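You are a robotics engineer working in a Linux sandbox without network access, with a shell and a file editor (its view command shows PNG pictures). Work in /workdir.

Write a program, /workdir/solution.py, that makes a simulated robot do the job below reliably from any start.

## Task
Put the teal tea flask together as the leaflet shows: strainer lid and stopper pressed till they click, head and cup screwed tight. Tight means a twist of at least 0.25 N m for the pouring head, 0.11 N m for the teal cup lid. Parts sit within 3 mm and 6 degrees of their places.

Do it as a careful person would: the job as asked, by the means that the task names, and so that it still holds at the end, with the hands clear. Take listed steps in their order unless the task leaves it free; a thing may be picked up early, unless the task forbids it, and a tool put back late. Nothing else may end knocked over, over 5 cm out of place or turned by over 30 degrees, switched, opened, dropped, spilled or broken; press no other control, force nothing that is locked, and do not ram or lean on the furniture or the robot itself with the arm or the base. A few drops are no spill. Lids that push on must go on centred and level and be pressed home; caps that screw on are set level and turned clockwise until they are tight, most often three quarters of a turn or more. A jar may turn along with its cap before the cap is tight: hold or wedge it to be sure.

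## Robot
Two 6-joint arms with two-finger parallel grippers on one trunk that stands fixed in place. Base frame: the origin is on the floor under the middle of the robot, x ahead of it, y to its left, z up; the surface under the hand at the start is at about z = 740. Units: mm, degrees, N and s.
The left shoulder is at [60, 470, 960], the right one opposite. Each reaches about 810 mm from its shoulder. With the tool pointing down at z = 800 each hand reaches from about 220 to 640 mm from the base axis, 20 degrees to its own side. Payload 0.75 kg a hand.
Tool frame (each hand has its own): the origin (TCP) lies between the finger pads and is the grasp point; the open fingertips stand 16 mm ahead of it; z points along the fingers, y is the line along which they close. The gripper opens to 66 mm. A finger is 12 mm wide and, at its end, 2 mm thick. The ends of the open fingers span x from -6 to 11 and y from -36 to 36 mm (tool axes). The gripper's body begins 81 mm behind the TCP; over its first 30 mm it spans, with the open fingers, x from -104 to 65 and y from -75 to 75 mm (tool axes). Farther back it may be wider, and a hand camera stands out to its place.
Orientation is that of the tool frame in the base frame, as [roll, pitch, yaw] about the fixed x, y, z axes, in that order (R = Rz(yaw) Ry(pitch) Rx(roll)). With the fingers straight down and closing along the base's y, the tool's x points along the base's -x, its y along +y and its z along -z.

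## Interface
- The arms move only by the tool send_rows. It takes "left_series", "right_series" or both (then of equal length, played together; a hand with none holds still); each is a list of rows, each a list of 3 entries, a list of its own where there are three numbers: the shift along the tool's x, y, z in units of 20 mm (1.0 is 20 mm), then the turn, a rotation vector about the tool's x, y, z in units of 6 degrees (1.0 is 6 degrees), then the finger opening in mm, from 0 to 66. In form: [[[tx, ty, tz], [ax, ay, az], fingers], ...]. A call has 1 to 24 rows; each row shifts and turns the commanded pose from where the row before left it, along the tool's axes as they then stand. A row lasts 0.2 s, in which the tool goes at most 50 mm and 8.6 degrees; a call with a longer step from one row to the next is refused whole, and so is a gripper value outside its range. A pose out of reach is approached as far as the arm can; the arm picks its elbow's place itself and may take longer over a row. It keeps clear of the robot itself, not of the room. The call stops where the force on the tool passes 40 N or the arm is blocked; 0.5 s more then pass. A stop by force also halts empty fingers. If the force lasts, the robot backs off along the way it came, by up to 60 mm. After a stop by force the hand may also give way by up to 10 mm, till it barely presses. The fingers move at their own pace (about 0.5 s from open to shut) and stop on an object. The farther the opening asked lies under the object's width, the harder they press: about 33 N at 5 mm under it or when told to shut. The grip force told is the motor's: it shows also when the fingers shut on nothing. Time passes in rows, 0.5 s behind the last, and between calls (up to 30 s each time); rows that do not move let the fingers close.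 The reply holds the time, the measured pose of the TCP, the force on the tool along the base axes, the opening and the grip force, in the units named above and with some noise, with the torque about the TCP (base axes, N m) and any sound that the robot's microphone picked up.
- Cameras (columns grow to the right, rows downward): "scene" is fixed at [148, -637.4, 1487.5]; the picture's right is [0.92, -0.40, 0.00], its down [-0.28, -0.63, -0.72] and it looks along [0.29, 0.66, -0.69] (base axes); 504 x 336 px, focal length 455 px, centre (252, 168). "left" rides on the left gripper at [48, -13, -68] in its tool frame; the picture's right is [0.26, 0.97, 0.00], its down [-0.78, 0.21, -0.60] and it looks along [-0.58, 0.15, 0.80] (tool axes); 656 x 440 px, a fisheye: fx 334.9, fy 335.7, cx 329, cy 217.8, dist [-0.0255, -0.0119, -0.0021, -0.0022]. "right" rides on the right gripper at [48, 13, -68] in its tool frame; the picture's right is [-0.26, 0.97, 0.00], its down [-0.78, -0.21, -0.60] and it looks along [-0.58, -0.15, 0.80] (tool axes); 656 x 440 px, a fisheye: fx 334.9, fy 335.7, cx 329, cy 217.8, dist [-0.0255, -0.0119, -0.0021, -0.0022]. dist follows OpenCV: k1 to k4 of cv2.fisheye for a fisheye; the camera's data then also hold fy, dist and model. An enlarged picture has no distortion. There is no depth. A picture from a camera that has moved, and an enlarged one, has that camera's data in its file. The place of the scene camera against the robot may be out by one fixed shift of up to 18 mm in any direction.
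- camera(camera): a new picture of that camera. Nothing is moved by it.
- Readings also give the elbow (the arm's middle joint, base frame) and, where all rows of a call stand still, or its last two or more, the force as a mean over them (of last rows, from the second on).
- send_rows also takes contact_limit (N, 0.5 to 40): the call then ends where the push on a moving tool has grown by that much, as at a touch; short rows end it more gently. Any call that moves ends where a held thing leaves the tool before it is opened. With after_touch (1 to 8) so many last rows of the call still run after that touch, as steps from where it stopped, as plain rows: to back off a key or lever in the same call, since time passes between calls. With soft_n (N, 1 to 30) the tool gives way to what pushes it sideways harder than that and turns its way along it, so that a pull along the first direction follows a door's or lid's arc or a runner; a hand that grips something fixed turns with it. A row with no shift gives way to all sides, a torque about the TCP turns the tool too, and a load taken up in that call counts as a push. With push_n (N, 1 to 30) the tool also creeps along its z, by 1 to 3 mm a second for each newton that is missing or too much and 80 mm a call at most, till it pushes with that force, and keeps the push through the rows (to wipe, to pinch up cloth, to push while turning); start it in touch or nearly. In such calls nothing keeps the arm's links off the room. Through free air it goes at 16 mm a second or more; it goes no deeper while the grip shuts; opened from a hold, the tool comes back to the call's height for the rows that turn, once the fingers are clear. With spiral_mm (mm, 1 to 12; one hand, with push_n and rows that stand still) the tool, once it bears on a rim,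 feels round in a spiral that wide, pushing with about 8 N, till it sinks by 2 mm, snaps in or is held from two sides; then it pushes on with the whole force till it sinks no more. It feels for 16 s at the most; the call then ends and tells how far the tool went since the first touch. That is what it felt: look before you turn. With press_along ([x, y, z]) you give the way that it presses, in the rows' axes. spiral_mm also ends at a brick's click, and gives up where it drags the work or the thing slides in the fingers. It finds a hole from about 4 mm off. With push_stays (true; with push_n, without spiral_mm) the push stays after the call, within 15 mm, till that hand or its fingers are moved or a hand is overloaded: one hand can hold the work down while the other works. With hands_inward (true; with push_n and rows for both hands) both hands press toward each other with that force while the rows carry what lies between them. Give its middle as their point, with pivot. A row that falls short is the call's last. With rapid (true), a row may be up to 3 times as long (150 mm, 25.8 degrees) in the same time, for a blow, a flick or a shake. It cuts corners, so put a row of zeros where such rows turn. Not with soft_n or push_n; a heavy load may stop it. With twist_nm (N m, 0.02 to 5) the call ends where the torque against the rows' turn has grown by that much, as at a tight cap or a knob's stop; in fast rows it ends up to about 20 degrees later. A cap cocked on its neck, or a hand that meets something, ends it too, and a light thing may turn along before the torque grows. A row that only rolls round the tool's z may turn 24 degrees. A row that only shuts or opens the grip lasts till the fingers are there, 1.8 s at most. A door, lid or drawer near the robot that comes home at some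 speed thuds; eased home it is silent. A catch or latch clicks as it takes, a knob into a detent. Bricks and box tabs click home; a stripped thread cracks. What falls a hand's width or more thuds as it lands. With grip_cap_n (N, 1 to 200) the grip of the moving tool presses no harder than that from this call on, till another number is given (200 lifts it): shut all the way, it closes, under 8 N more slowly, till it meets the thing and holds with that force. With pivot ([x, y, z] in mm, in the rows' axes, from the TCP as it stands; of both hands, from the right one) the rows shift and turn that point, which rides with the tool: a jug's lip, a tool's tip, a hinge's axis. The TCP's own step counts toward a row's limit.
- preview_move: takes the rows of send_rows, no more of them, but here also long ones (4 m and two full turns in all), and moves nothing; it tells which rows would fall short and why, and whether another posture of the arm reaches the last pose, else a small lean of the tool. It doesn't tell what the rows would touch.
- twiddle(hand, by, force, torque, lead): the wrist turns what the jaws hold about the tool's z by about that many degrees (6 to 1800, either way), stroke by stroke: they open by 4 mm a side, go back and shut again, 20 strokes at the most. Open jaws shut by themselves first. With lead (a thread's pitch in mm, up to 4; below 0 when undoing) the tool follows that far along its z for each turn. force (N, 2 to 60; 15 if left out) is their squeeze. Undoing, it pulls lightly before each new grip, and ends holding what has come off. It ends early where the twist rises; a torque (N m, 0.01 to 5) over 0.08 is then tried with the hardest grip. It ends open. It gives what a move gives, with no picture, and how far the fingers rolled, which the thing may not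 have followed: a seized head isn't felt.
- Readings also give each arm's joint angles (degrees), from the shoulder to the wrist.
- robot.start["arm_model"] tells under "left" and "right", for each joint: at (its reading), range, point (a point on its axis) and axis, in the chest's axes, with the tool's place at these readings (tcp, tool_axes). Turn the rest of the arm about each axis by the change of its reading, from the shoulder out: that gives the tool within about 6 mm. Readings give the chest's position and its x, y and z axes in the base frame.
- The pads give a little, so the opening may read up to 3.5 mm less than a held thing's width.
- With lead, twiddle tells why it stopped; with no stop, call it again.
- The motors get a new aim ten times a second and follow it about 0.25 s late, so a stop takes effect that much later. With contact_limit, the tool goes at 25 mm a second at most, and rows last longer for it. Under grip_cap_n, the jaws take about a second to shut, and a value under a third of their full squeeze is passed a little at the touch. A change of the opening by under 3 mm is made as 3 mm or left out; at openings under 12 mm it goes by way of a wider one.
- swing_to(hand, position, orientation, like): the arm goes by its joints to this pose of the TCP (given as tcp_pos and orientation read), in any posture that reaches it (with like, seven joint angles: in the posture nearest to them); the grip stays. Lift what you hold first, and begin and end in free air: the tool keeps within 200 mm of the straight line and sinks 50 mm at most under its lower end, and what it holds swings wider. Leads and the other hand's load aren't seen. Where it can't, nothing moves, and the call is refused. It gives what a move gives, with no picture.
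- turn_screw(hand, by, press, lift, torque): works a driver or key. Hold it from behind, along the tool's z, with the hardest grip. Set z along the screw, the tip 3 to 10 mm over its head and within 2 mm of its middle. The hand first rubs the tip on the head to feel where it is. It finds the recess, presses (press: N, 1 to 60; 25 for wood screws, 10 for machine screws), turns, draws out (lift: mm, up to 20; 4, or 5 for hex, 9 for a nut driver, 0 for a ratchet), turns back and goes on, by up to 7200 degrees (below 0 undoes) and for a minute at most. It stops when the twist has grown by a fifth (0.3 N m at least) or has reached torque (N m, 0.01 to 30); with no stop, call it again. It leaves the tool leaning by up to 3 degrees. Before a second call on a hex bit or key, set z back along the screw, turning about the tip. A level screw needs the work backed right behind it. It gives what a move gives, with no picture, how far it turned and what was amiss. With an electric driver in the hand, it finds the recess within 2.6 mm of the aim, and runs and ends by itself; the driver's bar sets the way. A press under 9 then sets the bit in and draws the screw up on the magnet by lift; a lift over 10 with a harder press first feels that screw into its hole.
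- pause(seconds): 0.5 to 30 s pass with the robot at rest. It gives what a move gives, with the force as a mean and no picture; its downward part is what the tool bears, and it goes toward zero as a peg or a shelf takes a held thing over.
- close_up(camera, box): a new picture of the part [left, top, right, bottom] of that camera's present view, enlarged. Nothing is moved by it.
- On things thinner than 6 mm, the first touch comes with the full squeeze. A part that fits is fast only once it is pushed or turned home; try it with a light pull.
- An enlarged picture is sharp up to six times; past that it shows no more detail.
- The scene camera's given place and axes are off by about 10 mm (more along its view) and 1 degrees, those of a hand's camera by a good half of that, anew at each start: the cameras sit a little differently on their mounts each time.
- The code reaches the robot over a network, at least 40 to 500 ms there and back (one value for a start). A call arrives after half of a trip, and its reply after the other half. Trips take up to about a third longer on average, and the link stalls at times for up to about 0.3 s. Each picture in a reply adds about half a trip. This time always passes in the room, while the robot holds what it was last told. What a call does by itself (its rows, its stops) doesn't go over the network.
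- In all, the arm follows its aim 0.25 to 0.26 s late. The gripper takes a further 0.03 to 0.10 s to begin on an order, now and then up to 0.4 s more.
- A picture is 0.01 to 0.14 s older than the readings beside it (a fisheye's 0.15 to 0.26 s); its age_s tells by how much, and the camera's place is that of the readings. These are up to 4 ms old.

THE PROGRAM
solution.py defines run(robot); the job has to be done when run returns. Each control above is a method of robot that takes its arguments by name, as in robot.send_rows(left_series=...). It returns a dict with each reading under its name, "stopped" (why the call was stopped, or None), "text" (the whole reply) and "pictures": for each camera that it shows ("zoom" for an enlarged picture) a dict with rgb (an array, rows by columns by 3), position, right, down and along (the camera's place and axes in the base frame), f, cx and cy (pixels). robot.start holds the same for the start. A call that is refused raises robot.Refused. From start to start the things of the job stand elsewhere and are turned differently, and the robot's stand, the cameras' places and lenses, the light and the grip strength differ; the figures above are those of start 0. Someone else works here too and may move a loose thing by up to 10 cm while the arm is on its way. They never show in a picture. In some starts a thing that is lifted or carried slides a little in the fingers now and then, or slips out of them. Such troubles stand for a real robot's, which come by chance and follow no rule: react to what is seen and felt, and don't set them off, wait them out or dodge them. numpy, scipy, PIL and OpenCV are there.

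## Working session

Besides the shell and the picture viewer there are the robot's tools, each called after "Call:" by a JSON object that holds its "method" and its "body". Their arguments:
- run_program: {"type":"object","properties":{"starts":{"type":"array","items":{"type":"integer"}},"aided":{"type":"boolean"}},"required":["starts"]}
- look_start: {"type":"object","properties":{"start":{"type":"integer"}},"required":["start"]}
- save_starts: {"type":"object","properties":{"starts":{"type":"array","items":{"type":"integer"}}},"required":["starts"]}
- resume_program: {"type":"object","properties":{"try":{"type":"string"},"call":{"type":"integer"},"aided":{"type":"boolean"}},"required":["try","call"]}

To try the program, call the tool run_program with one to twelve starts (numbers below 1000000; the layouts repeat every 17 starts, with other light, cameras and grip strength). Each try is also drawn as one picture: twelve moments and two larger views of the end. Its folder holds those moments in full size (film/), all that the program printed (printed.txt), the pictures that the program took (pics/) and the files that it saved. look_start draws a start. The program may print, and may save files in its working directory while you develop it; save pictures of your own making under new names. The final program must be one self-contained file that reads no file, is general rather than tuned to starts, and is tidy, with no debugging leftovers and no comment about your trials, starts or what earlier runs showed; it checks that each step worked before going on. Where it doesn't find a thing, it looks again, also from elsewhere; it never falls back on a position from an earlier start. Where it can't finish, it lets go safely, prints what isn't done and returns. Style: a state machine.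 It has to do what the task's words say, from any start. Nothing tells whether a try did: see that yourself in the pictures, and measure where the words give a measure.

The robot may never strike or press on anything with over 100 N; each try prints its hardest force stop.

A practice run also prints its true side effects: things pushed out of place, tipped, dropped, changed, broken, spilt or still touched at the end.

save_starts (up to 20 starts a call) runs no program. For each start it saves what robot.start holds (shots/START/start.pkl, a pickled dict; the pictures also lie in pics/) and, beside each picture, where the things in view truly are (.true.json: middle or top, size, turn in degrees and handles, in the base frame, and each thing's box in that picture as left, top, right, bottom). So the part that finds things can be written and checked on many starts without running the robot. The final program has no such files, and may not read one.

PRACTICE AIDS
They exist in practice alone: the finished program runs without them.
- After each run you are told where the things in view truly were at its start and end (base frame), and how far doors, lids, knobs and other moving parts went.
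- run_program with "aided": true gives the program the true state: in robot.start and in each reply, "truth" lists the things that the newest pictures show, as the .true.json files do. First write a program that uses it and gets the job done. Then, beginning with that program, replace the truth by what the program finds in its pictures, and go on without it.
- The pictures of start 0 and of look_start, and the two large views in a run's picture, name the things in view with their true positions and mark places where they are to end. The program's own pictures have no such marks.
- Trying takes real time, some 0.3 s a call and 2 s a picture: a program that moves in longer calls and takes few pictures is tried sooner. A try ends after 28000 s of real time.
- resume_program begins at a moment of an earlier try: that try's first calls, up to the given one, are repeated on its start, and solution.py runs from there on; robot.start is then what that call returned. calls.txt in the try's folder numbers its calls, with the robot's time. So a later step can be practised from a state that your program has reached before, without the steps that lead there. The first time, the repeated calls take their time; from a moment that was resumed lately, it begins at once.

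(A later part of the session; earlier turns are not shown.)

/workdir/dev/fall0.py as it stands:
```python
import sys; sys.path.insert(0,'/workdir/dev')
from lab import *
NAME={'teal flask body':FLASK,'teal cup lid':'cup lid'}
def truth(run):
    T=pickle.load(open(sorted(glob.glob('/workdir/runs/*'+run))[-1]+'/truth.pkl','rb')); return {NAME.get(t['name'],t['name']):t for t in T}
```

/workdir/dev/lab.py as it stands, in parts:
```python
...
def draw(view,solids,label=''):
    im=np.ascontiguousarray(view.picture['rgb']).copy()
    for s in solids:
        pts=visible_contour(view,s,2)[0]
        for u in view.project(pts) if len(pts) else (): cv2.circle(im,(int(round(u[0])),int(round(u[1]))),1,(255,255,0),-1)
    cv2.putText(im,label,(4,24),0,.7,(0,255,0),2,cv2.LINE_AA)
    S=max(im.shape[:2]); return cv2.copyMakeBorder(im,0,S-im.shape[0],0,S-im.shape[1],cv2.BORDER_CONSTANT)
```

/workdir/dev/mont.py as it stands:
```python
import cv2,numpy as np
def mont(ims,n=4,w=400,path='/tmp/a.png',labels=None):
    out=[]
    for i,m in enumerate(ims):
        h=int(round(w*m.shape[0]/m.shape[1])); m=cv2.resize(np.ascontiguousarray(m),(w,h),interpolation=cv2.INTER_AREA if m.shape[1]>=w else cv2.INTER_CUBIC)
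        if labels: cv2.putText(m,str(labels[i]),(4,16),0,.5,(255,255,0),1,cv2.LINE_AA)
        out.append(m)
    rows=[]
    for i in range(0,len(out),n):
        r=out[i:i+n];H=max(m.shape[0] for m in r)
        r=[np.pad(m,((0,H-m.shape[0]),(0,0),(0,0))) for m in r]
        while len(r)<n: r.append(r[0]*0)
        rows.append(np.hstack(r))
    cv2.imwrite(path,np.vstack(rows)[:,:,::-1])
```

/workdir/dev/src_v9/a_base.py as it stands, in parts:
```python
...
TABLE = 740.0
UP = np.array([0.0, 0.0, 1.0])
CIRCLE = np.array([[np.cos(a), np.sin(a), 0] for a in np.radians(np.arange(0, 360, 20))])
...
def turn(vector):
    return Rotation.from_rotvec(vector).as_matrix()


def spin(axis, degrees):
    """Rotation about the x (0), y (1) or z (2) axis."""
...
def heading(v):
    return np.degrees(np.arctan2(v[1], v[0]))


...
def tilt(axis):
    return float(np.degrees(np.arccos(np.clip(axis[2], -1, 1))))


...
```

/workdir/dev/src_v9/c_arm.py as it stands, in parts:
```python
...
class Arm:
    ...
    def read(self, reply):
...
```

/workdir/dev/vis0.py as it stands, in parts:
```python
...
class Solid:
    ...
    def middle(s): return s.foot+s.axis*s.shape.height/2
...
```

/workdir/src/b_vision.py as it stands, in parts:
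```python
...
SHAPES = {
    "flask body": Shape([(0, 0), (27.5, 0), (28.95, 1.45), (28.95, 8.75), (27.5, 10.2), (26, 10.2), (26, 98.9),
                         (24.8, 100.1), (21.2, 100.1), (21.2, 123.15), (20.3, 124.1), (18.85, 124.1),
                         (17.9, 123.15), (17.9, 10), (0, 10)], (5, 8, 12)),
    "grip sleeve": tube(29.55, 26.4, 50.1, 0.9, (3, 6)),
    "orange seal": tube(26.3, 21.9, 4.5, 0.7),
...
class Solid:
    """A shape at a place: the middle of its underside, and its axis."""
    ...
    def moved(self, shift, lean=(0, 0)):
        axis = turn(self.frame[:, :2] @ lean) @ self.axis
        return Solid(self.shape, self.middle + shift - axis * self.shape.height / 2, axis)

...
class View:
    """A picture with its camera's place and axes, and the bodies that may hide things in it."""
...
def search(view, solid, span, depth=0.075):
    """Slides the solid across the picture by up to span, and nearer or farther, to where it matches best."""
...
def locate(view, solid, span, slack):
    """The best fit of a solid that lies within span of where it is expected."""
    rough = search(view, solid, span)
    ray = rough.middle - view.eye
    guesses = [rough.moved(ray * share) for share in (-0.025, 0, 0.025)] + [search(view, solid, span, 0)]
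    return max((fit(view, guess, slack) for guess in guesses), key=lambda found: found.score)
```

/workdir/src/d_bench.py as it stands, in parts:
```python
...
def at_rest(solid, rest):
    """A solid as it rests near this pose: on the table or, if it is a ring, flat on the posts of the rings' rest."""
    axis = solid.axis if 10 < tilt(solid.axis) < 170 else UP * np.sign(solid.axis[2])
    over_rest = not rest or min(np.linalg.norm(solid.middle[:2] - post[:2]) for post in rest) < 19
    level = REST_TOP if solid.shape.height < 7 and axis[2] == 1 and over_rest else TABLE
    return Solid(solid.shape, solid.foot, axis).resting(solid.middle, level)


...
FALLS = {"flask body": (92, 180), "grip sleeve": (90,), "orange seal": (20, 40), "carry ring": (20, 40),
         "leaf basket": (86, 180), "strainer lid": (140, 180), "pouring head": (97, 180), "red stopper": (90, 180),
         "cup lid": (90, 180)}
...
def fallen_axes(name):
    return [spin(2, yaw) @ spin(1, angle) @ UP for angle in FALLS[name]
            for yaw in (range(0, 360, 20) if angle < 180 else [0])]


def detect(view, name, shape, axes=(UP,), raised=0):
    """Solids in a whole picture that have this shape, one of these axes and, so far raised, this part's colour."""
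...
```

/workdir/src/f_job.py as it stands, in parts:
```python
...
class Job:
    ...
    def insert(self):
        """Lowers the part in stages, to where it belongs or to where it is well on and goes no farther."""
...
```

```bash
cd /workdir && python3 - <<'E'
import sys; sys.path.insert(0,'dev')
from mont import mont
import cv2
ids=['218','220','267','334','336','410','477','543']
ims=[cv2.imread(f'runs/050_start123/pics/{i}_zoom.png')[:,:,::-1] for i in ids]
mont(ims,4,330,'/tmp/a.png',ids)
E
cat src/c_arm.py | sed -n 1,290p
```

```text
# ---------------------------------------------------------------------- arms

OPEN = 66.0
TIPS = np.array([3.3, 0.0, 16.0])       # the point between the fingertips, in the tool frame
STIFFNESS = np.array([100.0, 280, 230, 80, 100, 10])    # N m for each radian
CAMERA_PLACE = {side: np.array([47.5, -12.5 * sign, -67.25]) for side, sign in SIGN.items()}
CAMERA_AXES = {side: Rotation.from_matrix([[0.2567 * sign, 0.9665, 0], [-0.7751, 0.206 * sign, -0.5973],
                                           [-0.5773, 0.1531 * sign, 0.802]]).as_matrix()
               for side, sign in SIGN.items()}
# One finger, y counted from its gripping face: the corners of its tip, then points farther back.
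FINGER = np.array([[8.0, 0, 15.95], [8.45, 1.85, 15.7], [-1.4, -0.1, 15.7], [-21.3, 5.55, -40],
                   [17.8, 22.3, -30], [17.1, 5.0, -30], [-1.4, 1.85, 15.7], [-21.3, 26, -40]])
FINGER_ROOT = np.array([[x, y, z] for x, z in ((17, -30), (23, -48), (23, -75), (-32, -75), (-21, -40))
                        for y in (8, 33)], float)


def finger_points(points, which, opening):
    return (points + [0, opening / 2, 0]) * [1, which, 1]


def finger_edges(opening):
    """Points on the outlines of both fingers, with tangents that have the finger on one side."""
    points, tangents = [], []
    for which in (-1, 1):
        corners = finger_points(FINGER, which, opening)
        for a, b, first, last, count, way in ((0, 2, 0.1, 0.9, 14, 1), (2, 3, 0.02, 0.8, 30, 1),
                                              (1, 4, 0.03, 0.8, 26, -1)):
            line = corners[b] - corners[a]
            points.append(corners[a] + np.linspace(first, last, count)[:, None] * line)
            tangents.append(np.tile(unit(line) * way * which, (count, 1)))
    return np.vstack(points), np.vstack(tangents)


def lag(side, q, ways):
    """By how much the joints stay off their aims after moving the given ways (-1, 0 or 1)."""
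    lever = gravity_levers(side, q)
    sag = np.array([0, 0.08 + 2.9 * lever[1], 0.25, 0, 0.05 + 1.7 * lever[4], 0])
    friction = np.array([0.12, 0.42 + 1.3 * lever[1], 0.3, 0.18, 0.2, 0.2])
    return sag - friction * ways


class Arm:
    """One arm with its camera. Poses are true ones: the readings less the errors learnt so far."""

    def __init__(self, robot, side):
        self.robot, self.side = robot, side
        self.errors = np.zeros(11)      # six joint offsets, three sags, two leans of the tool
        self.mount = np.zeros(6)        # how the camera sits off its given place
        self.grip, self.ways, self.snapped = OPEN, np.zeros(6), False
        self.lens = robot.start["pictures"][side]
        self.read(robot.start)
        self.aim = self.q.copy()

    def read(self, reply):
        q = np.delete(reply[self.side + "_joint angles"], 2) * self.mirror()
        rates = np.radians(jacobian(self.side, q))
        miss = reply[self.side + "_tcp_pos"] - forward(self.side, q)[0]
        self.q = q + rates.T @ np.linalg.solve(rates @ rates.T + 4 * np.eye(3), miss)
        self.width = reply[self.side + "_gripper_width"]
        self.force = np.array(reply.get(self.side + "_mean force", reply[self.side + "_contact_force"]))  #D
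        self.twist = -forward(self.side, self.q)[1][:, 2] @ reply[self.side + "_torque"]
        self.snapped |= any(word in str(reply.get("heard")) for word in ("snap", "click"))
        if reply.get("heard"): log("   HEARD", reply["heard"])  #D
        self.reply = reply  #D

    def call(self, control, **arguments):
        """Uses a control of the robot that moves this arm."""
        try:
            reply = control(**arguments)
        except self.robot.Refused as refusal:
            raise Infeasible(f"the {self.side} arm refused a move: {refusal}") from None
        self.read(reply)
        if reply["stopped"]:
            log("   STOP", self.side, reply["stopped"], self.force, self.width)  #D
            self.aim, self.ways = self.q.copy(), np.zeros(6)
            raise Stopped(f"the {self.side} arm was {reply['stopped']}")

    def mirror(self):
        return np.array([-SIGN[self.side], 1, 1, -SIGN[self.side], 1, -SIGN[self.side]])

    def offsets(self, q):
        offsets = self.errors[:6].copy()
        offsets[[1, 2, 4]] += self.errors[6:9] * gravity_levers(self.side, q)[[1, 2, 4]]
        return offsets

    def pose(self, q=None):
        q = self.q if q is None else q
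        p, R = forward(self.side, q + self.offsets(q))
        return p, R @ turn(np.radians([*self.errors[9:], 0]))

    def solve(self, p, R, roll=0.0, margin=4):
        """The joint readings at which the tool truly has this pose, or None if they come so near their limits."""
        q = inverse(self.side, p, R @ turn(-np.radians([*self.errors[9:], 0])), roll)
        if q is None:
            return None
        q = q - self.offsets(q)
        return q if ((q > JOINT_LOW + margin) & (q < JOINT_HIGH - margin)).all() else None

    def joints_for(self, p, R, roll=0.0):
        q = self.solve(p, R, roll, 0)
        if q is None:
            raise Infeasible(f"a pose is out of the {self.side} arm's reach")
        return q

    def over(self, p, R, height):
        """A reachable place at this height over p, drawn toward the shoulder as far as needed, or None."""
        inward = unit((SHOULDER[self.side] - p) * [1, 1, 0])
        places = (np.r_[p[:2], max(p[2], height)] + pull * inward for pull in range(0, 150, 10))
        return next((place for place in places if self.solve(place - 8 * inward, R) is not None), None)

    # moving

    def send(self, aims, rest=0, **options):
        """Plays joint aims as rows, then rests for so many rows."""
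        rows = []
        for aim in aims:
            (p0, R0), (p1, R1) = forward(self.side, self.aim), forward(self.side, aim)
            angle = Rotation.from_matrix(R0.T @ R1).magnitude()
            count = int(max(np.linalg.norm(p1 - p0) / 40, np.degrees(angle) / 7.5)) + 1
            for between in np.linspace(self.aim, aim, count + 1)[1:]:
                p1, R1 = forward(self.side, between)
                roll = Rotation.from_matrix(R0.T @ R1).as_rotvec(degrees=True)
                rows.append([(R0.T @ (p1 - p0) / 20).tolist(), (roll / 6).tolist(), self.grip])
                p0, R0 = p1, R1
            self.aim = np.array(aim)
        self.play(rows + [[[0, 0, 0], [0, 0, 0], self.grip]] * rest, **options)

    def play(self, rows, **options):
        for first in range(0, len(rows), 24):
            self.call(self.robot.send_rows, **{self.side + "_series": rows[first:first + 24]}, **options)

    def swing(self, q):
        """Goes through free air by the joints; in rows if the tool would bow down or the robot finds no way."""
        path = np.linspace(self.q, q, 16)
        heights = np.array([self.pose(between)[0][2] for between in path])
        sags = (min(heights[0], heights[-1]) - heights).clip(0)
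        ways = np.sign(q - self.q) * (np.abs(q - self.q) > 0.5)
        if sags.max() < 20:
            with suppress(Infeasible):
                return self.aim_at(q, ways)
        log("   by rows", self.q, q, sags.max())  #D
        path = [lifted(self.side, between, sag) for between, sag in zip(path, sags)]
        self.send([between - lag(self.side, between, ways) for between in path], 2)
        log("   got to", self.q)  #D
        self.aim_at(q, ways)

    def aim_at(self, q, ways):
        """Gives the joints their aims outright, so that these are known again even after a stop."""
        aim = q - lag(self.side, q, ways)
        p, R = forward(self.side, aim)
        self.call(self.robot.swing_to, hand=self.side, position=p.tolist(),
                  orientation=Rotation.from_matrix(R).as_euler("xyz", degrees=True).tolist(),
                  like=np.insert(aim * self.mirror(), 2, 0).tolist())
        self.aim, self.ways = aim, ways

    def roll(self, degrees, pace, lead=0.0, rest=0, **options):
        """Turns the tool clockwise about its z by so many degrees a row, and follows a thread's lead."""
        count, (p, R) = int(abs(degrees) / pace) + 1, forward(self.side, self.aim)
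        advance = lead * degrees / 360
        aim = inverse(self.side, p + advance * R[:, 2], R @ spin(2, degrees), self.aim[3])
        self.aim = self.aim + [0, 0, 0, 0, 0, degrees] if aim is None else aim
        self.play([[[0, 0, advance / count / 20], [0, 0, degrees / count / 6], self.grip]] * count
                  + [[[0, 0, 0], [0, 0, 0], self.grip]] * rest, **options)

    def miss(self, q, p, R, point):
        """How far a point of the tool and the tool's axes are at q from this pose, and how the joints change that."""
        now_p, now_R = self.pose(q)
        lean = Rotation.from_matrix(R @ now_R.T).as_rotvec(degrees=True)
        rates = np.vstack([np.radians(jacobian(self.side, q, now_p + now_R @ point)), chain(self.side, q)[3].T])
        return np.r_[p + R @ point - now_p - now_R @ point, lean], rates

    def follow(self, q, p, R):
        """The joints for a pose near that of q; with a straight wrist the tool leans rather than the forearm whirls."""
        if abs(q[4]) > 15:
            return self.joints_for(p, R, q[3])
        for _ in range(3):
            miss, rates = self.miss(q, p, R, TIPS)
            q = q + np.linalg.solve(rates.T @ rates + 0.02 * np.eye(6), rates.T @ miss)
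        return q.clip(JOINT_LOW, JOINT_HIGH)

    def glide(self, p, R, step=12.0, rest=2):
        """Goes in a straight line; each joint's aim leads by that joint's friction."""
        p0, R0 = self.pose()
        roll = Rotation.from_matrix(R0.T @ R).as_rotvec()
        count = int(max(np.linalg.norm(p - p0) / step, np.degrees(np.linalg.norm(roll)) / 6)) + 1
        path = [self.q]
        for share in np.linspace(0, 1, count + 1)[1:]:
            path.append(self.follow(path[-1], p0 + (p - p0) * share, R0 @ turn(roll * share)))
        ways = np.clip(np.diff(path, axis=0) * count / 0.4, -1, 1)
        aims = [q - lag(self.side, q, w) for q, w in zip(path, [ways[0], *ways])]
        self.ways = ways[-1]
        self.send(aims, rest)
        if np.linalg.norm(self.pose()[0] - p) > 18:
            self.aim = self.q - lag(self.side, self.q, 0)
            raise Trouble(f"the {self.side} hand has fallen short of its place")

    def settle(self, p, R, point, across, along):
        """Nudges the lighter joints till a point that rides with the tool is where this pose has it."""
        weights = 1 / np.array([across / 2, across / 2, along, 0.4, 0.4, 2]) ** 2
        stiffness = 1 / np.array([0.2, 1e-3, 0.5, 0.3, 0.5, 1e-3]) ** 2
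        for attempt in range(14):
            miss, rates = self.miss(self.q, p, R, point)
            log("      settle", miss)  #D
            if max(np.hypot(*miss[:2]) / across, abs(miss[2]) / along) < 1 + 0.12 * attempt:
                return
            if np.linalg.norm(miss[:3]) > max(14 - 2 * attempt, 6):
                break
            step = np.linalg.solve(rates.T * weights @ rates + np.diag(stiffness), rates.T * weights @ miss)
            ways = np.where(np.abs(step) > 0.03, np.sign(step), self.ways)
            turnabout = lag(self.side, self.q, ways) - lag(self.side, self.q, self.ways)
            self.ways = ways
            self.send([self.aim + 0.8 * step - 0.5 * turnabout], 5)
        raise Trouble(f"the {self.side} hand doesn't get to its place")

    def pressing(self, force, point):
        """How far the aims must lead for a point of the tool to press straight down with this force."""
        p, R = self.pose()
        return np.degrees(-force * jacobian(self.side, self.q, p + R @ point)[2] / 1000 / STIFFNESS)

    def set_grip(self, opening, force=200):
        self.grip = float(opening)
        self.send([], 1, grip_cap_n=force)

    # looking

    def view(self, picture, screens=()):
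        """Gives a picture of this arm's camera its true place, with the fingers as screens."""
        given_R = np.array([picture["right"], picture["down"], picture["along"]]).T @ CAMERA_AXES[self.side]
        given_R = Rotation.from_matrix(given_R).as_matrix()
        (read_p, read_R), (true_p, true_R) = forward(self.side, self.q), self.pose()
        fix = true_R @ read_R.T
        p = true_p + fix @ (picture["position"] - given_R @ CAMERA_PLACE[self.side] - read_p)
        view = self.view_from(p, fix @ given_R, picture, screens)
        view.arm, view.q = self, self.q.copy()
        view.screens += [Block(finger_points(piece, which, self.width) @ view.R.T + p)
                         for piece in (FINGER, FINGER_ROOT) for which in (-1, 1)]
        return view

    def view_from(self, p, R, picture, screens=()):
        view = View(picture, p + R @ (CAMERA_PLACE[self.side] + self.mount[:3]),
                    CAMERA_AXES[self.side] @ turn(self.mount[3:]).T @ R.T, screens)
        view.p, view.R = p, R
        return view

    def overview(self):
        return self.view(self.robot.camera(camera=self.side)["pictures"][self.side])

    def look(self, solids, margin, screens=()):
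        """An enlarged picture of the solids with so much room round them."""
        wide = self.view_from(*self.pose(), self.lens)
        pixels = wide.project(np.vstack([s.at(z) + (s.shape.radius + margin) * CIRCLE @ s.frame.T for s in solids
                                         for z in (-margin / 2, s.shape.height + margin / 2)]))
        size = np.array(wide.image.shape[1::-1])
        low = np.clip(pixels.min(0), [50, 0], size - [110, 60])
        high = np.clip(pixels.max(0), low + 60, size - [50, 0])
        box = [int(v) for v in (*low, *high)]
        return self.view(self.robot.close_up(camera=self.side, box=box)["pictures"]["zoom"], screens)

    def find_fingertips(self, pictures):
        """Learns how the camera sits on its mount from pictures of the fingers at known openings."""
        self.mount = np.zeros(6)
        steps = np.arange(-22.5, 23, 1.5)
        shifts = np.stack(np.meshgrid(steps, steps, steps), -1).reshape(-1, 3)
        votes = 0
        for picture, opening in pictures:
            view, (points, tangents) = self.view_from(np.zeros(3), np.eye(3), picture), finger_edges(opening)
            grey = cv2.GaussianBlur(np.log(picture["rgb"].sum(2, dtype=np.float32) + 30), (0, 0), view.f / 130)
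            slope = np.dstack([cv2.Sobel(grey, cv2.CV_32F, *d) for d in ((1, 0), (0, 1))]) * view.f / 1040
            for point, tangent in zip(points[::2], tangents[::2]):
                pixels, _, across = view.trace(point - shifts, tangent)
                inside = view.inside(pixels)
                found = slope[tuple((pixels * inside[:, None]).round().astype(int).T[::-1])]
                size = np.linalg.norm(found, axis=1) + 1e-6
                votes = votes + inside * (-(found * across).sum(1) / size).clip(0) ** 8 * size / (size + 0.1)
        self.mount[:3] = shifts[votes.argmax()]
        prior = 1 / np.array([8, 8, 8, 0.008, 0.008, 0.008]) ** 2
        for reach, width in ((10, 4), (6, 2), (4, 1), (3, 0.7)):
            found = []
            for picture, opening in pictures:
                view, (points, tangents) = self.view_from(np.zeros(3), np.eye(3), picture), finger_edges(opening)
                shown = view.shows(points)
                motions = [*-np.eye(3), *(np.cross(points[shown] - view.eye, axis) for axis in np.eye(3))]
                found.append(view.edges(points[shown], tangents[shown], motions, reach))
            motion, score = snap(*(np.vstack(part) for part in zip(*found)), width, prior, self.mount)
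            self.mount += motion
        return score
```

View /tmp/a.png

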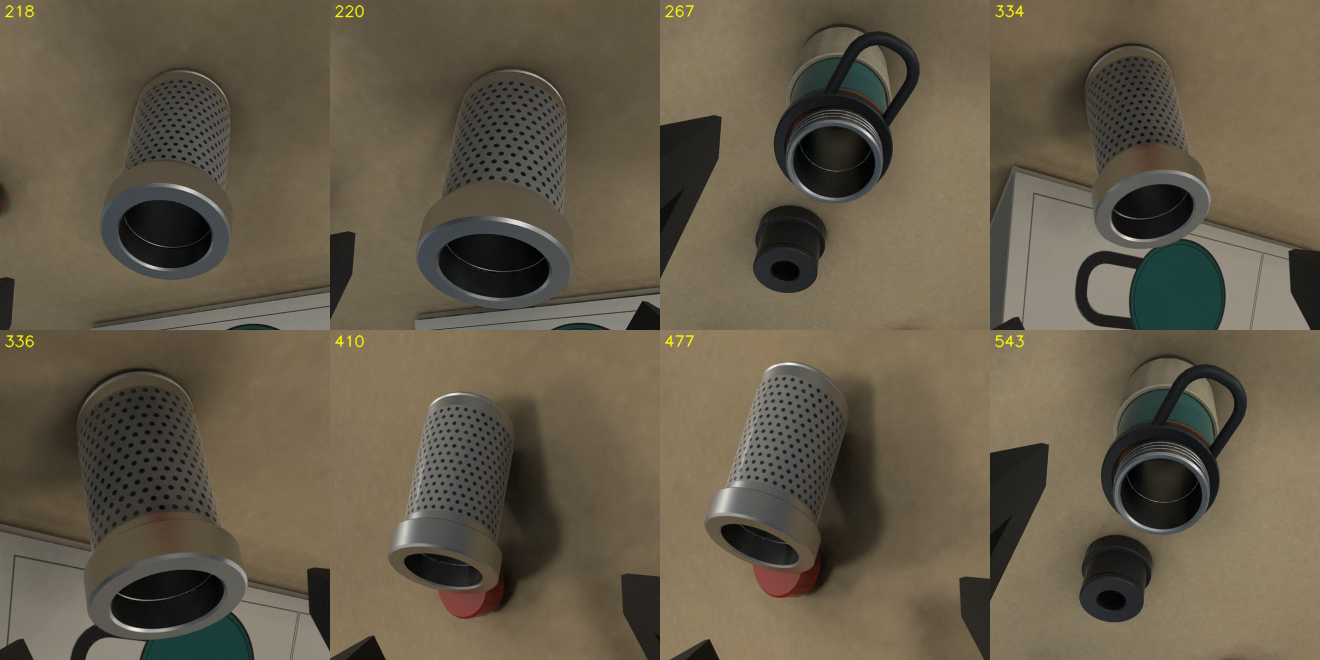

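```bash
cd /workdir && cat > /tmp/p1.py <<'E'
import sys; sys.path.insert(0,'/workdir/dev')
from lab import *
import json
def load(run,n):
    j=json.load(open(f'/workdir/runs/{run}/pics/{n}.json')); j['rgb']=cv2.imread(f'/workdir/runs/{run}/pics/{n}.png')[:,:,::-1].copy()
    return View(j,np.array(j['position'],float),Rotation.from_matrix(np.array([j['right'],j['down'],j['along']])).as_matrix())
ims=[]
for n in ('410_zoom','477_zoom'):
    v=load('050_start123',n); print({k:x for k,x in v.picture.items() if k!='rgb'})
    d=v.axes.T@np.array([(328-v.picture['cx'])/v.f,(328-v.picture['cy'])/v.f,1]); mid=v.eye+d*(TABLE+25-v.eye[2])/d[2]
    sh=SHAPES['leaf basket']
    for label,axes in (('now',[UP,*fallen_axes('leaf basket')]),('all',[spin(2,y)@spin(1,a)@UP for a in (45,65,110) for y in range(0,360,20)])):
        t=time.time()
        rough=[search(v,at_rest(Solid(sh,mid-a*30,a),[]),14) for a in axes]; t1=time.time()-t
        fs=[locate(v,g,3,6) for g in sorted(rough,key=lambda g:-g.score)[:6]]
        print(n,label,'%.1f %.1f'%(t1,time.time()-t),[(round(f.score,2),round(tilt(f.axis)),round(heading(f.axis))) for f in fs])
        b=max(fs,key=lambda f:f.score); ims.append(draw(v,[b],'%s %.2f'%(label,b.score)))
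mont(ims,4,330,'/tmp/a.png')
E
python3 /tmp/p1.py; for d in runs/0{25,26,28,36,46}_*; do awk -v d=$(basename $d) '/==/{s=$0} /TROUBLE/{sub(/^ *[0-9]+ /,"",s); $1=""; print d, s, substr($0,1,90)}' $d/log.txt | uniq | head -3; done
```

```text
{'position': [597.9, -158.8, 879.9], 'right': [0.4171, -0.7483, -0.5158], 'down': [-0.772, -0.5912, 0.2335], 'along': [-0.4797, 0.3008, -0.8244], 'f': 802.4, 'cx': 307.8, 'cy': 715.5, 'age_s': 0.186}
410_zoom now 0.4 1.9 [(np.float64(0.42), 88, -163), (np.float64(0.3), 90, -141), (np.float64(0.37), 88, 41), (np.float64(0.32), 87, 21), (np.float64(0.24), 179, -123), (np.float64(0.28), 87, 159)]
410_zoom all 0.4 1.6 [(np.float64(0.31), 45, -120), (np.float64(0.28), 47, -62), (np.float64(0.28), 46, -83), (np.float64(0.29), 110, 141), (np.float64(0.36), 45, -101), (np.float64(0.29), 66, -158)]
{'position': [598.4, -162.4, 880.3], 'right': [0.5381, -0.6945, -0.4777], 'down': [-0.6955, -0.686, 0.2138], 'along': [-0.4761, 0.2172, -0.8522], 'f': 810.8, 'cx': 321.1, 'cy': 724.0, 'age_s': 0.168}
477_zoom now 0.4 2.7 [(np.float64(0.31), 91, -139), (np.float64(0.39), 88, -163), (np.float64(0.26), 87, 22), (np.float64(0.23), 88, 159), (np.float64(0.27), 180, 70), (np.float64(0.28), 2, 114)]
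477_zoom all 1.0 2.8 [(np.float64(0.27), 109, 141), (np.float64(0.32), 46, -120), (np.float64(0.26), 47, -60), (np.float64(0.29), 45, -79), (np.float64(0.34), 45, -101), (np.float64(0.31), 62, -136)]
025_start10 == ['grip sleeve']  TROUBLE a part isn't where it was last seen
025_start11 == ['leaf basket']  TROUBLE a part isn't where it was last seen
025_start13 == ['orange seal']  TROUBLE a part isn't where it was last seen
025_start6 == ['grip sleeve']  TROUBLE a part isn't where it was last seen
025_start7 == ['grip sleeve']  TROUBLE the grip sleeve isn't to be seen on the flask
025_start8 == ['grip sleeve']  TROUBLE a part isn't where it was last seen
025_start9 == ['grip sleeve']  TROUBLE the grip sleeve isn't to be seen on the flask
026_start12 == ['grip sleeve']  TROUBLE the grip sleeve isn't to be seen on the flask
026_start13 == ['grip sleeve']  TROUBLE a part isn't where it was last seen
026_start20 == ['carry ring']  TROUBLE the carry ring isn't to be seen on the flask
026_start20 == ['carry ring']  TROUBLE no hand has room to take the carry ring
026_start20 == ['carry ring']  TROUBLE a part isn't where it was last seen
026_start24 == ['grip sleeve']  TROUBLE the grip sleeve doesn't go on
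026_start26 == ['carry ring']  TROUBLE the carry ring doesn't go on
026_start26 == ['carry ring']  TROUBLE the left hand has fallen short of its place
026_start30   TROUBLE the right arm was stopped in row 9 (right hand): the held thing left the tool; th
026_start30   TROUBLE the right hand has fallen short of its place
026_start30   TROUBLE not found: flask body, leaf basket
026_start7 == ['orange seal']  TROUBLE the orange seal isn't to be seen on the flask
026_start9 == ['orange seal']  TROUBLE the orange seal isn't to be seen on the flask
026_start9 == ['orange seal']  TROUBLE not found: orange seal, flask body
028_start35 == ['grip sleeve']  TROUBLE a part isn't where it was last seen
028_start36 == ['orange seal']  TROUBLE the orange seal isn't to be seen on the flask
028_start41   TROUBLE the right arm was stopped in row 7 (right hand): the held thing left the tool; th
028_start41   TROUBLE a part isn't where it was last seen
028_start41 == ['grip sleeve']  TROUBLE the left arm was stopped in row 6 (left hand): the held thing left the tool; the 
028_start44 == ['leaf basket']  TROUBLE a part isn't where it was last seen
028_start45 == ['leaf basket']  TROUBLE a part isn't where it was last seen
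028_start47 == ['orange seal']  TROUBLE the left arm was stopped in row 4 (left hand): the held thing left the tool; the 
028_start47 == ['orange seal']  TROUBLE a part isn't where it was last seen
028_start50 == ['orange seal']  TROUBLE the orange seal isn't to be seen on the flask
036_start51 == ['grip sleeve']  TROUBLE a part isn't where it was last seen
036_start51 == ['orange seal']  TROUBLE the left arm was stopped in row 7 (left hand): the held thing left the tool; the 
036_start51 == ['orange seal']  TROUBLE no hand has room to take the orange seal
036_start53 == ['red stopper']  TROUBLE a part isn't where it was last seen
036_start54 == ['leaf basket']  TROUBLE a part isn't where it was last seen
036_start55 == ['leaf basket']  TROUBLE a part isn't where it was last seen
036_start55 == ['leaf basket']  TROUBLE no hand has room to take the leaf basket
036_start59 == ['pouring head']  TROUBLE a part isn't where it was last seen
036_start60   TROUBLE the right arm was stopped in row 6 (right hand): the held thing left the tool; th
036_start60   TROUBLE the right arm was stopped in row 9 (right hand): the held thing left the tool; th
036_start60 == ['cup lid']  TROUBLE a part isn't where it was last seen
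036_start61 == ['cup lid']  TROUBLE the right arm was stopped in row 9 (right hand): the held thing left the tool; th
036_start61 == ['cup lid']  TROUBLE no hand has room to take the cup lid
036_start62 == ['red stopper']  TROUBLE a part isn't where it was last seen
046_start64 == ['pouring head']  TROUBLE the fingers didn't close on the flask's body
046_start65 == ['carry ring']  TROUBLE a pose is out of the left arm's reach
046_start69 == ['leaf basket']  TROUBLE the fingers didn't close on the leaf basket
046_start72 == ['cup lid']  TROUBLE a part isn't where it was last seen
```

View /tmp/a.png

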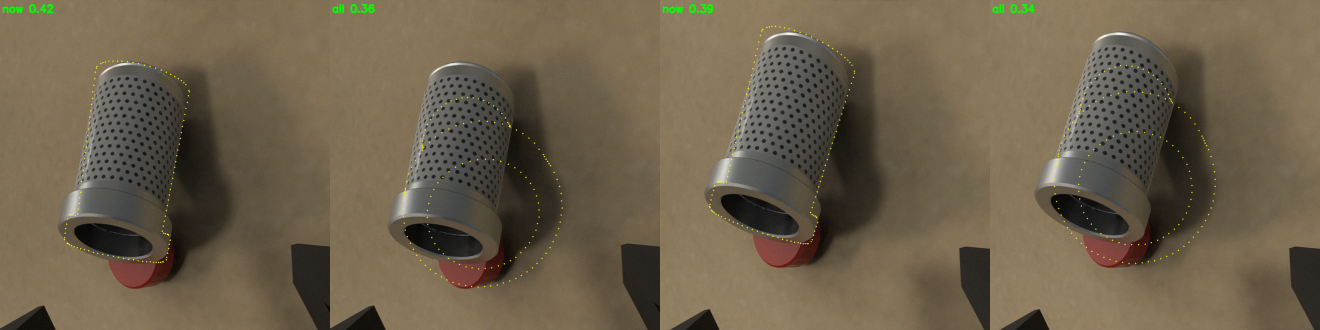

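```bash
cd /workdir && cat > /tmp/p2.py <<'E'
exec(open('/tmp/p1.py').read().split('ims=[]')[0])
ims=[]
for n in ('410_zoom','477_zoom'):
    v=load('050_start123',n)
    d=v.axes.T@np.array([(328-v.picture['cx'])/v.f,(328-v.picture['cy'])/v.f,1]); mid=v.eye+d*(TABLE+25-v.eye[2])/d[2]
    sh=SHAPES['leaf basket']; res=[]
    for a in (50,58,66,74,82):
        row=[]
        for y in range(-190,-135,10):
            ax=spin(2,y)@spin(1,a)@UP
            r=search(v,at_rest(Solid(sh,mid-ax*30,ax),[]),14,.15); f=locate(v,r,3,6); res.append(f); row.append('%.2f/%.2f'%(r.score,f.score))
        print(n,a,*row)
    b=max(res,key=lambda f:f.score); print(b.score,tilt(b.axis),heading(b.axis),b.middle,mid,at_rest(b,[]).middle); ims.append(draw(v,[b],'%.2f'%b.score))
mont(ims,2,400,'/tmp/a.png')
E
python3 /tmp/p2.py
```

```text
410_zoom 50 0.21/0.27 0.22/0.25 0.26/0.31 0.29/0.29 0.30/0.33 0.29/0.37
410_zoom 58 0.24/0.27 0.23/0.26 0.25/0.30 0.33/0.33 0.33/0.42 0.34/0.42
410_zoom 66 0.23/0.28 0.26/0.32 0.29/0.26 0.31/0.29 0.39/0.91 0.34/0.42
410_zoom 74 0.26/0.31 0.26/0.22 0.32/0.34 0.33/0.43 0.33/0.40 0.29/0.45
410_zoom 82 0.27/0.35 0.26/0.33 0.32/0.33 0.37/0.43 0.34/0.45 0.26/0.38
0.9137529137529138 65.77027354312173 -147.81540061600958 [576.27 -62.19 742.18] [586.25 -90.17 765.  ] [576.27 -62.19 767.25]
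477_zoom 50 0.21/0.23 0.23/0.25 0.27/0.25 0.30/0.31 0.30/0.31 0.31/0.36
477_zoom 58 0.23/0.26 0.24/0.24 0.25/0.27 0.32/0.34 0.37/0.49 0.33/0.38
477_zoom 66 0.24/0.21 0.26/0.24 0.31/0.27 0.29/0.32 0.41/0.90 0.35/0.47
477_zoom 74 0.26/0.29 0.25/0.24 0.31/0.34 0.36/0.39 0.33/0.41 0.27/0.40
477_zoom 82 0.27/0.34 0.28/0.38 0.32/0.37 0.37/0.40 0.38/0.41 0.27/0.32
0.8997668997668997 65.75252682497133 -147.838113180271 [575.64 -63.26 740.54] [582.58 -96.83 765.  ] [575.64 -63.26 767.25]
```

View /tmp/a.png

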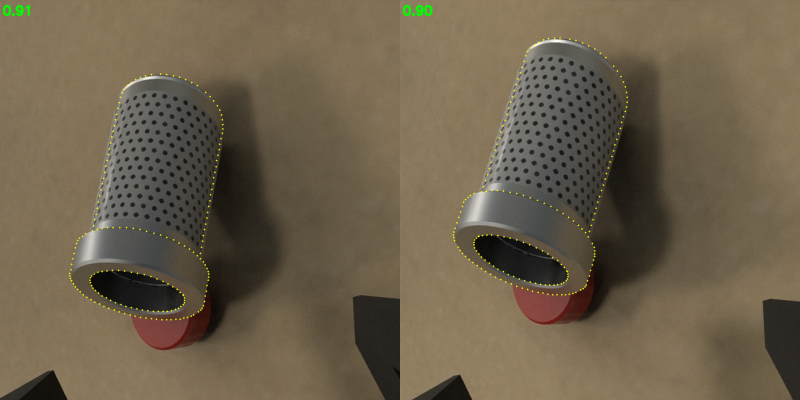

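```bash
cd /workdir && cat dev/ed.py; ls dev | tr '\n' ' '; echo; cat dev/fall1.py; diff <(tail -40 runs/047_start100/solution.py) <(tail -40 dev/devlog.py) | grep '^<' | tail -32; cat dev/sum.py
```

```text
a_='/workdir/src/a_base.py'; b_='/workdir/src/b_vision.py'; c='/workdir/src/c_arm.py'; d='/workdir/src/d_bench.py'; e='/workdir/src/e_plan.py'; f='/workdir/src/f_job.py'
def sub(f,a,b):
    s=open(f).read(); assert s.count(a)==1,(s.count(a),f,a); open(f,'w').write(s.replace(a,b))
def between(f,a,b,new):
    s=open(f).read(); i=s.index(a); j=s.index(b,i) if b else len(s); open(f,'w').write(s[:i]+new+s[j:])
base0.py build.py cal14.pkl calshape.py calshape1.py campose.pkl det2.py devlog.py ed.py expA.py expB.py expC.py expD.py expE.py expF.py expG.py expH.py expI.py expJ.py expK.py expL.py expM.py expN.py expO.py expP.py expQ.py expR.py fall0.py fall1.py final_v9.py fing0.py fing1.py fit1.py fit2.py fit3.py fits.pkl fm0.npy fm1.pkl hold1.py insp1.py kin.py lab.py layouts.pkl lint.py loop1.py mont.py off.py par.pkl par1.pkl pick.py plan1.py plan2.py rings.py rl.sh shapes0.py shapes1.py show.py src_v1 src_v2 src_v3 src_v4 src_v5 src_v6 src_v7 src_v8 src_v9 sum.py sw1.py sw2.py t65.py tw.py vis0.py 
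from fall0 import *
from multiprocessing import Pool
def job(a):
    run,name,t=a; cv2.setNumThreads(1)
    VV=[v for v in views(run) if 'dist' in v['pic']][-14:]; arms={s:mkarm(s) for s in SIGN}; V=[mk(v,arms[v['side']])[0] for v in VV]
    t0=time.process_time(); det={name:[]}; lev={name:TABLE}
    for v in V:
        f=detect(v,name,SHAPES[name],TABLE)+detect(v,name,SHAPES[name],TABLE,0,fallen_axes(name))
        det[name].append([Sighting(v,s) for s in sorted(f,key=lambda s:-s.score)])
    ch=agree(det,lev,12); t0=time.process_time()-t0
    if name not in ch: return '%s %s MISSING t%d'%(run,name,t.get('tilt',0))
    s,g=ch[name]
    return '%s %s true t%d found t%.0f y%.0f miss %s n=%d %s  %.0fs'%(run,name,t.get('tilt',0),tilt(s.axis),heading(s.axis),s.middle-t['centre'],len(g),np.array([x.score for x in g]),t0)
J=[(run,name,t) for run in ('035_start3','035_start8','035_start12','035_start15') for name,t in truth(run).items() if name in PARTS and (t.get('tilt',0)>5 or len(sys.argv)>1)]
J+=[('036_start61','cup lid',dict(centre=[496,-379,765],tilt=180)),('036_start60','cup lid',dict(centre=[212,135,768],tilt=90)),('036_start51',SEAL,dict(centre=[354,144,754])),('036_start55','leaf basket',dict(centre=[620,19,770]))]
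with Pool(4) as P:
    for r in P.imap(job,J): print(r,flush=True)
< def HACK(job,state):
<     rng=np.random.default_rng(int(abs(job.robot.start["left_tcp_pos"][0]*10)))
<     plan=Job.plan; done=[]
<     def drops(self):
<         nxt=plan(self)
<         if done: return nxt
<         done.append(1)
<         names=[["red stopper","pouring head"],["strainer lid","cup lid"],["red stopper","leaf basket"],["strainer lid","grip sleeve"],["carry ring","red stopper"]][rng.integers(5)]
<         for k,name in enumerate(names):
<             self.errand=name
<             try:
<                 self.take(); arm=self.arm; self.measure_held()
<                 lay=self.layout(); posts=lay.posts(name)+self.rest+[[*self.station[:2],45,TABLE]]+[[*p[:2],40,TABLE] for p in done[1:]]
<                 spots=[s for s in SPARE_PLACES if s[1]*SIGN[arm.side]>-50 and 350<s[0] and 380<np.linalg.norm((s-SHOULDER[arm.side])[:2])<560]
<                 place=max(spots,key=lambda s:clearance(s[None],posts)); done.append(place)
<                 pitch=self.pitch+(30 if name in RINGS else rng.uniform(75,115)); pitch=min(pitch,112)
<                 R=outward(arm,place,pitch); low=(hand(OPEN)@R[2]).min()
<                 p=place+(12-low)*UP-R@self.held.middle*[1,1,0]; p[2]=max(p[2],TABLE+45)
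<                 self.travel(p,R); log("DROP",name,place,"tilt",tilt(R@self.held.axis),"height",p[2]-TABLE)
<                 arm.set_grip(OPEN); arm.send([],5); self.held=None; self.rise(arm,985)
<             except Trouble as t: log("drop failed",t)
<             self.clear_hands(); self.errand=None
<         self.doubtful.update(names); log("== rescue")
<         return self.survey
<     drops.__name__="plan"
<     Job.plan=drops
<     arr=Job.arrange
<     def arrange(self):
<         nxt=arr(self)
<         if not self.layout().fallen(): log("== done"); return self.finish
<         return nxt
<     Job.arrange=arrange
import sys,glob,re
import numpy as np
for d in sorted(glob.glob('/workdir/runs/'+sys.argv[1]+'_*'),key=lambda s:int(s.split('start')[-1])):
    L=open(d+'/log.txt').read().splitlines(); out=[]; step='flask'; state=''; last=''
    for i,l in enumerate(L):
        m=re.search(r"== \['(.*)'\]",l)
        if m: step=m.group(1).split()[-1]
        m=re.search(r'-- call (\d+) (\w+)',l)
        if m: call,state=m.groups()
        m=re.search(r'\[pic (\d+)\]',l)
        if m: last=m.group(1)
        if 'TROUBLE' in l: out.append(f'T[{step}/{state}@{call} pic{last}] '+l.split('TROUBLE')[1][:34])
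        m=re.search(r'held ([\d.]+) .* moved \[(.*)\]',l)
        if m:
            v=np.array(m.group(2).split(),float)
            if np.linalg.norm(v)>2.6 or float(m.group(1))<.75: out.append(f'slid[{step}/{state} pic{last}] {v.round(1)} {m.group(1)}')
        m=re.search(r'hook bend ([\d.]+)',l)
        if m: out.append('bend '+m.group(1))
        if 'HEARD' in l and 'snap' not in l: out.append(f'[{step}/{state}]'+l[8:])
        if 'STOP' in l and 'torque grew' not in l: out.append(f'[{step}/{state}]'+l[8:90])
    print(d.split('/')[-1],L[-1].split()[0]+'s',' | '.join(out[:14]))
```

```bash
cd /workdir && cat > /tmp/p3.py <<'E'
exec(open('/tmp/p1.py').read().split('ims=[]')[0])
def lean_in(view, solid):
    for step in np.radians((14, 10, 7, 4)):
        guesses = [solid.moved(np.zeros(3), step * way) for way in CIRCLE[::3, :2]]
        solid = max(solid, *(search(view, guess, 5, 0.025) for guess in guesses), key=lambda found: found.score)
    return solid
for n in ('410_zoom','477_zoom'):
    v=load('050_start123',n)
    for dz in (0,-12,-25):
        d=v.axes.T@np.array([(328-v.picture['cx'])/v.f,(328-v.picture['cy'])/v.f,1]); mid=v.eye+d*(TABLE+25+dz-v.eye[2])/d[2]
        sh=SHAPES['leaf basket']; t=time.time()
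        rough=[search(v,Solid(sh,mid-a*30,a),14) for a in [UP,*fallen_axes('leaf basket')]]
        fs=[locate(v,lean_in(v,g),3,6) for g in sorted(rough,key=lambda g:-g.score)[:6]]
        print(n,dz,'%.1f'%(time.time()-t),[(round(float(f.score),2),round(tilt(f.axis)),round(heading(f.axis))) for f in fs])
E
python3 /tmp/p3.py
```

```text
410_zoom 0 3.8 [(0.41, 101, -180), (0.39, 161, 124), (0.3, 84, 9), (0.31, 112, 141), (0.3, 16, -67), (0.35, 93, -138)]
410_zoom -12 3.0 [(0.45, 105, -173), (0.56, 113, 29), (0.33, 84, 50), (0.4, 149, 120), (0.33, 97, -174), (0.33, 63, -51)]
410_zoom -25 4.4 [(0.41, 86, -161), (0.55, 112, 27), (0.47, 83, -159), (0.33, 85, 50), (0.43, 81, -161), (0.42, 150, 121)]
477_zoom 0 3.9 [(0.36, 93, -142), (0.39, 158, 130), (0.35, 95, -174), (0.25, 103, 144), (0.31, 14, -93), (0.32, 92, -176)]
477_zoom -12 4.4 [(0.43, 101, -170), (0.54, 112, 27), (0.43, 101, -170), (0.35, 94, -142), (0.35, 87, 46), (0.32, 63, -49)]
477_zoom -25 4.0 [(0.41, 88, -163), (0.53, 113, 29), (0.42, 82, -159), (0.34, 86, 48), (0.3, 64, -50), (0.32, 102, 66)]
```

```bash
cd /workdir && cat > /tmp/p4.py <<'E'
exec(open('/tmp/p3.py').read().split("for n in ('410")[0])
from multiprocessing import Pool
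def sphere(step):
    return [spin(2,y)@spin(1,a)@UP for a in range(30,151,step) for y in np.arange(0,360,step/np.sin(np.radians(a)))]
def job(a):
    cv2.setNumThreads(1)
    n,seed=a; rng=np.random.default_rng(seed); v=load('050_start123',n); sh=SHAPES['leaf basket']
    mid=np.array([576,-62.7,741.5])+rng.normal(0,[4,4,3]); Q=turn(rng.normal(0,.08,3)); out=[]
    t=time.process_time()
    rough=[search(v,Solid(sh,mid-Q@a*30,Q@a),14) for a in [UP,*fallen_axes('leaf basket')]]
    fs=[locate(v,lean_in(v,g),3,6) for g in sorted(rough,key=lambda g:-g.score)[:6]]
    out.append('climb %.2f %.0fs'%(max(f.score for f in fs),time.process_time()-t))
    for step in (10,8):
        t=time.process_time()
        rough=sorted([search(v,Solid(sh,mid-Q@a*30,Q@a),14) for a in sphere(step)],key=lambda g:-g.score); t1=time.process_time()-t
        fs=[locate(v,g,3,6) for g in rough[:12]]
        out.append('dense%d n=%d %.0fs %s top %.2f %.2f'%(step,len(rough),t1,''.join('X' if f.score>.8 else '.' for f in fs),rough[0].score,rough[11].score))
    return n,out
with Pool(4) as P:
    for r in P.imap(job,[(n,s) for n in ('410_zoom','477_zoom') for s in range(6)]): print(r)
E
python3 /tmp/p4.py
```

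```text
('410_zoom', ['climb 0.56 2s', 'dense10 n=380 4s ..X......... top 0.46 0.42', 'dense8 n=588 5s XX.......... top 0.53 0.44'])
('410_zoom', ['climb 0.91 2s', 'dense10 n=380 3s X........... top 0.52 0.42', 'dense8 n=588 5s X........... top 0.52 0.43'])
('410_zoom', ['climb 0.91 2s', 'dense10 n=380 3s .X.......X.. top 0.51 0.43', 'dense8 n=588 6s X.X......... top 0.49 0.44'])
('410_zoom', ['climb 0.55 2s', 'dense10 n=380 4s .X.......... top 0.49 0.41', 'dense8 n=588 5s XX.......... top 0.49 0.43'])
('410_zoom', ['climb 0.44 2s', 'dense10 n=380 4s ............ top 0.49 0.42', 'dense8 n=588 6s X........... top 0.50 0.43'])
('410_zoom', ['climb 0.91 3s', 'dense10 n=380 4s X........... top 0.46 0.41', 'dense8 n=588 5s X........... top 0.46 0.41'])
('477_zoom', ['climb 0.55 2s', 'dense10 n=380 4s ..X......... top 0.46 0.42', 'dense8 n=588 5s XX.......... top 0.52 0.43'])
('477_zoom', ['climb 0.53 2s', 'dense10 n=380 4s X........... top 0.52 0.41', 'dense8 n=588 6s X........... top 0.52 0.43'])
('477_zoom', ['climb 0.90 2s', 'dense10 n=380 3s .XX......... top 0.46 0.43', 'dense8 n=588 5s XX.......... top 0.51 0.44'])
('477_zoom', ['climb 0.53 2s', 'dense10 n=380 3s X........... top 0.49 0.40', 'dense8 n=588 5s XX.......... top 0.49 0.42'])
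('477_zoom', ['climb 0.57 2s', 'dense10 n=380 3s .....X.X.... top 0.48 0.42', 'dense8 n=588 5s ............ top 0.51 0.43'])
('477_zoom', ['climb 0.64 2s', 'dense10 n=380 3s X........... top 0.49 0.41', 'dense8 n=588 5s X..........X top 0.49 0.43'])
```

```bash
cd /workdir && cat > /tmp/p5.py <<'E'
exec(open('/tmp/p1.py').read().split('ims=[]')[0])
from multiprocessing import Pool
def job(n):
    cv2.setNumThreads(1); v=load('050_start123',n); sh=SHAPES['leaf basket']; out=[]
    for falls in ((86,180),(66,86,180)):
        FALLS['leaf basket']=falls; t=time.process_time()
        f=sorted(detect(v,'leaf basket',sh)+detect(v,'leaf basket',sh,fallen_axes('leaf basket')),key=lambda s:-s.score)[:2]
        out.append(' '.join('%.2f t%d y%d (%d,%d)'%(s.score,tilt(s.axis),heading(s.axis),*s.middle[:2]) for s in f)+' %.0fs'%(time.process_time()-t))
    return n,out
N='356_left 359_left 363_left 366_left 371_right 374_right 377_right 381_right 386_left 389_left 392_left 398_right 401_right 404_right 554_left 557_left 560_left 563_left 569_right 572_right 575_right 578_right'.split()
with Pool(4) as P:
    for n,o in P.imap(job,N): print('%-10s %-62s | %s'%(n,*o))
E
python3 /tmp/p5.py
```

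```text
356_left   0.97 t177 y166 (368,455) 0.95 t177 y168 (369,455) 2s           | 0.97 t177 y166 (368,455) 0.95 t177 y168 (369,455) 3s
359_left   0.71 t86 y-120 (280,37) 0.70 t174 y-163 (301,65) 3s            | 0.71 t86 y-120 (280,37) 0.70 t174 y-163 (301,65) 5s
363_left   0.70 t85 y-1 (740,321) 0.64 t85 y81 (671,122) 3s               | 0.70 t85 y-1 (740,321) 0.64 t85 y81 (671,122) 4s
366_left   0.75 t179 y-128 (326,101) 0.64 t85 y-159 (338,38) 2s           | 0.75 t179 y-128 (326,101) 0.66 t69 y-79 (324,100) 4s
371_right   2s                                                            | 0.75 t61 y-147 (564,-87) 0.73 t66 y-158 (568,-92) 2s
374_right  0.87 t177 y64 (611,-62) 0.85 t178 y112 (614,-60) 4s            | 0.90 t67 y-146 (606,-62) 0.82 t59 y-62 (258,166) 5s
377_right  0.73 t85 y15 (714,-52) 0.72 t175 y96 (711,-53) 2s              | 0.74 t66 y16 (721,-50) 0.73 t66 y16 (724,-49) 3s
381_right  0.62 t84 y-138 (633,-36) 0.61 t177 y56 (598,-55) 3s            | 0.82 t66 y-146 (625,-41) 0.79 t61 y-79 (306,197) 4s
386_left   0.73 t86 y-139 (578,-9) 3s                                     |  5s
389_left   0.90 t84 y-138 (593,-63) 4s                                    |  6s
392_left   0.74 t84 y-138 (653,-91) 0.74 t83 y-138 (660,-95) 4s           | 0.77 t67 y-159 (619,-79) 0.77 t66 y-159 (621,-79) 6s
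398_right  0.70 t85 y-139 (573,-77) 0.67 t84 y-142 (590,-61) 2s           | 0.74 t66 y-155 (589,-74) 0.70 t67 y-146 (588,-70) 3s
401_right  0.85 t83 y64 (224,156) 0.79 t82 y41 (228,158) 4s               | 0.85 t83 y64 (224,156) 0.79 t82 y41 (228,158) 6s
404_right  0.75 t83 y-138 (661,-49) 0.74 t81 y-138 (687,-55) 4s           | 0.88 t68 y-145 (620,-49) 0.88 t64 y-158 (636,-55) 5s
554_left   0.98 t176 y161 (368,454) 0.91 t176 y158 (368,454) 3s           | 0.98 t176 y161 (368,454) 0.91 t176 y158 (368,454) 4s
557_left   0.75 t85 y-119 (280,38) 0.73 t85 y-119 (280,38) 3s             | 0.75 t85 y-119 (280,38) 0.73 t175 y-171 (299,64) 6s
560_left   0.64 t88 y-100 (672,121) 3s                                    |  4s
563_left   0.80 t87 y-79 (329,75) 0.79 t87 y-78 (329,75) 3s               | 0.83 t68 y-81 (333,87) 0.75 t179 y-95 (325,102) 5s
569_right  0.61 t175 y82 (348,-96) 2s                                     | 0.71 t61 y-145 (563,-90) 0.63 t67 y-158 (567,-92) 3s
572_right  0.84 t178 y60 (612,-61) 0.83 t178 y47 (611,-62) 3s             | 0.91 t66 y-146 (605,-63) 0.81 t59 y-63 (258,164) 5s
575_right  0.74 t175 y107 (708,-54) 0.74 t85 y16 (713,-52) 2s             | 0.76 t66 y16 (722,-50) 0.74 t175 y107 (708,-54) 3s
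578_right  0.69 t87 y18 (621,-43) 0.65 t86 y-139 (629,-37) 2s             | 0.87 t66 y-145 (625,-41) 0.80 t60 y-80 (305,185) 3s
```

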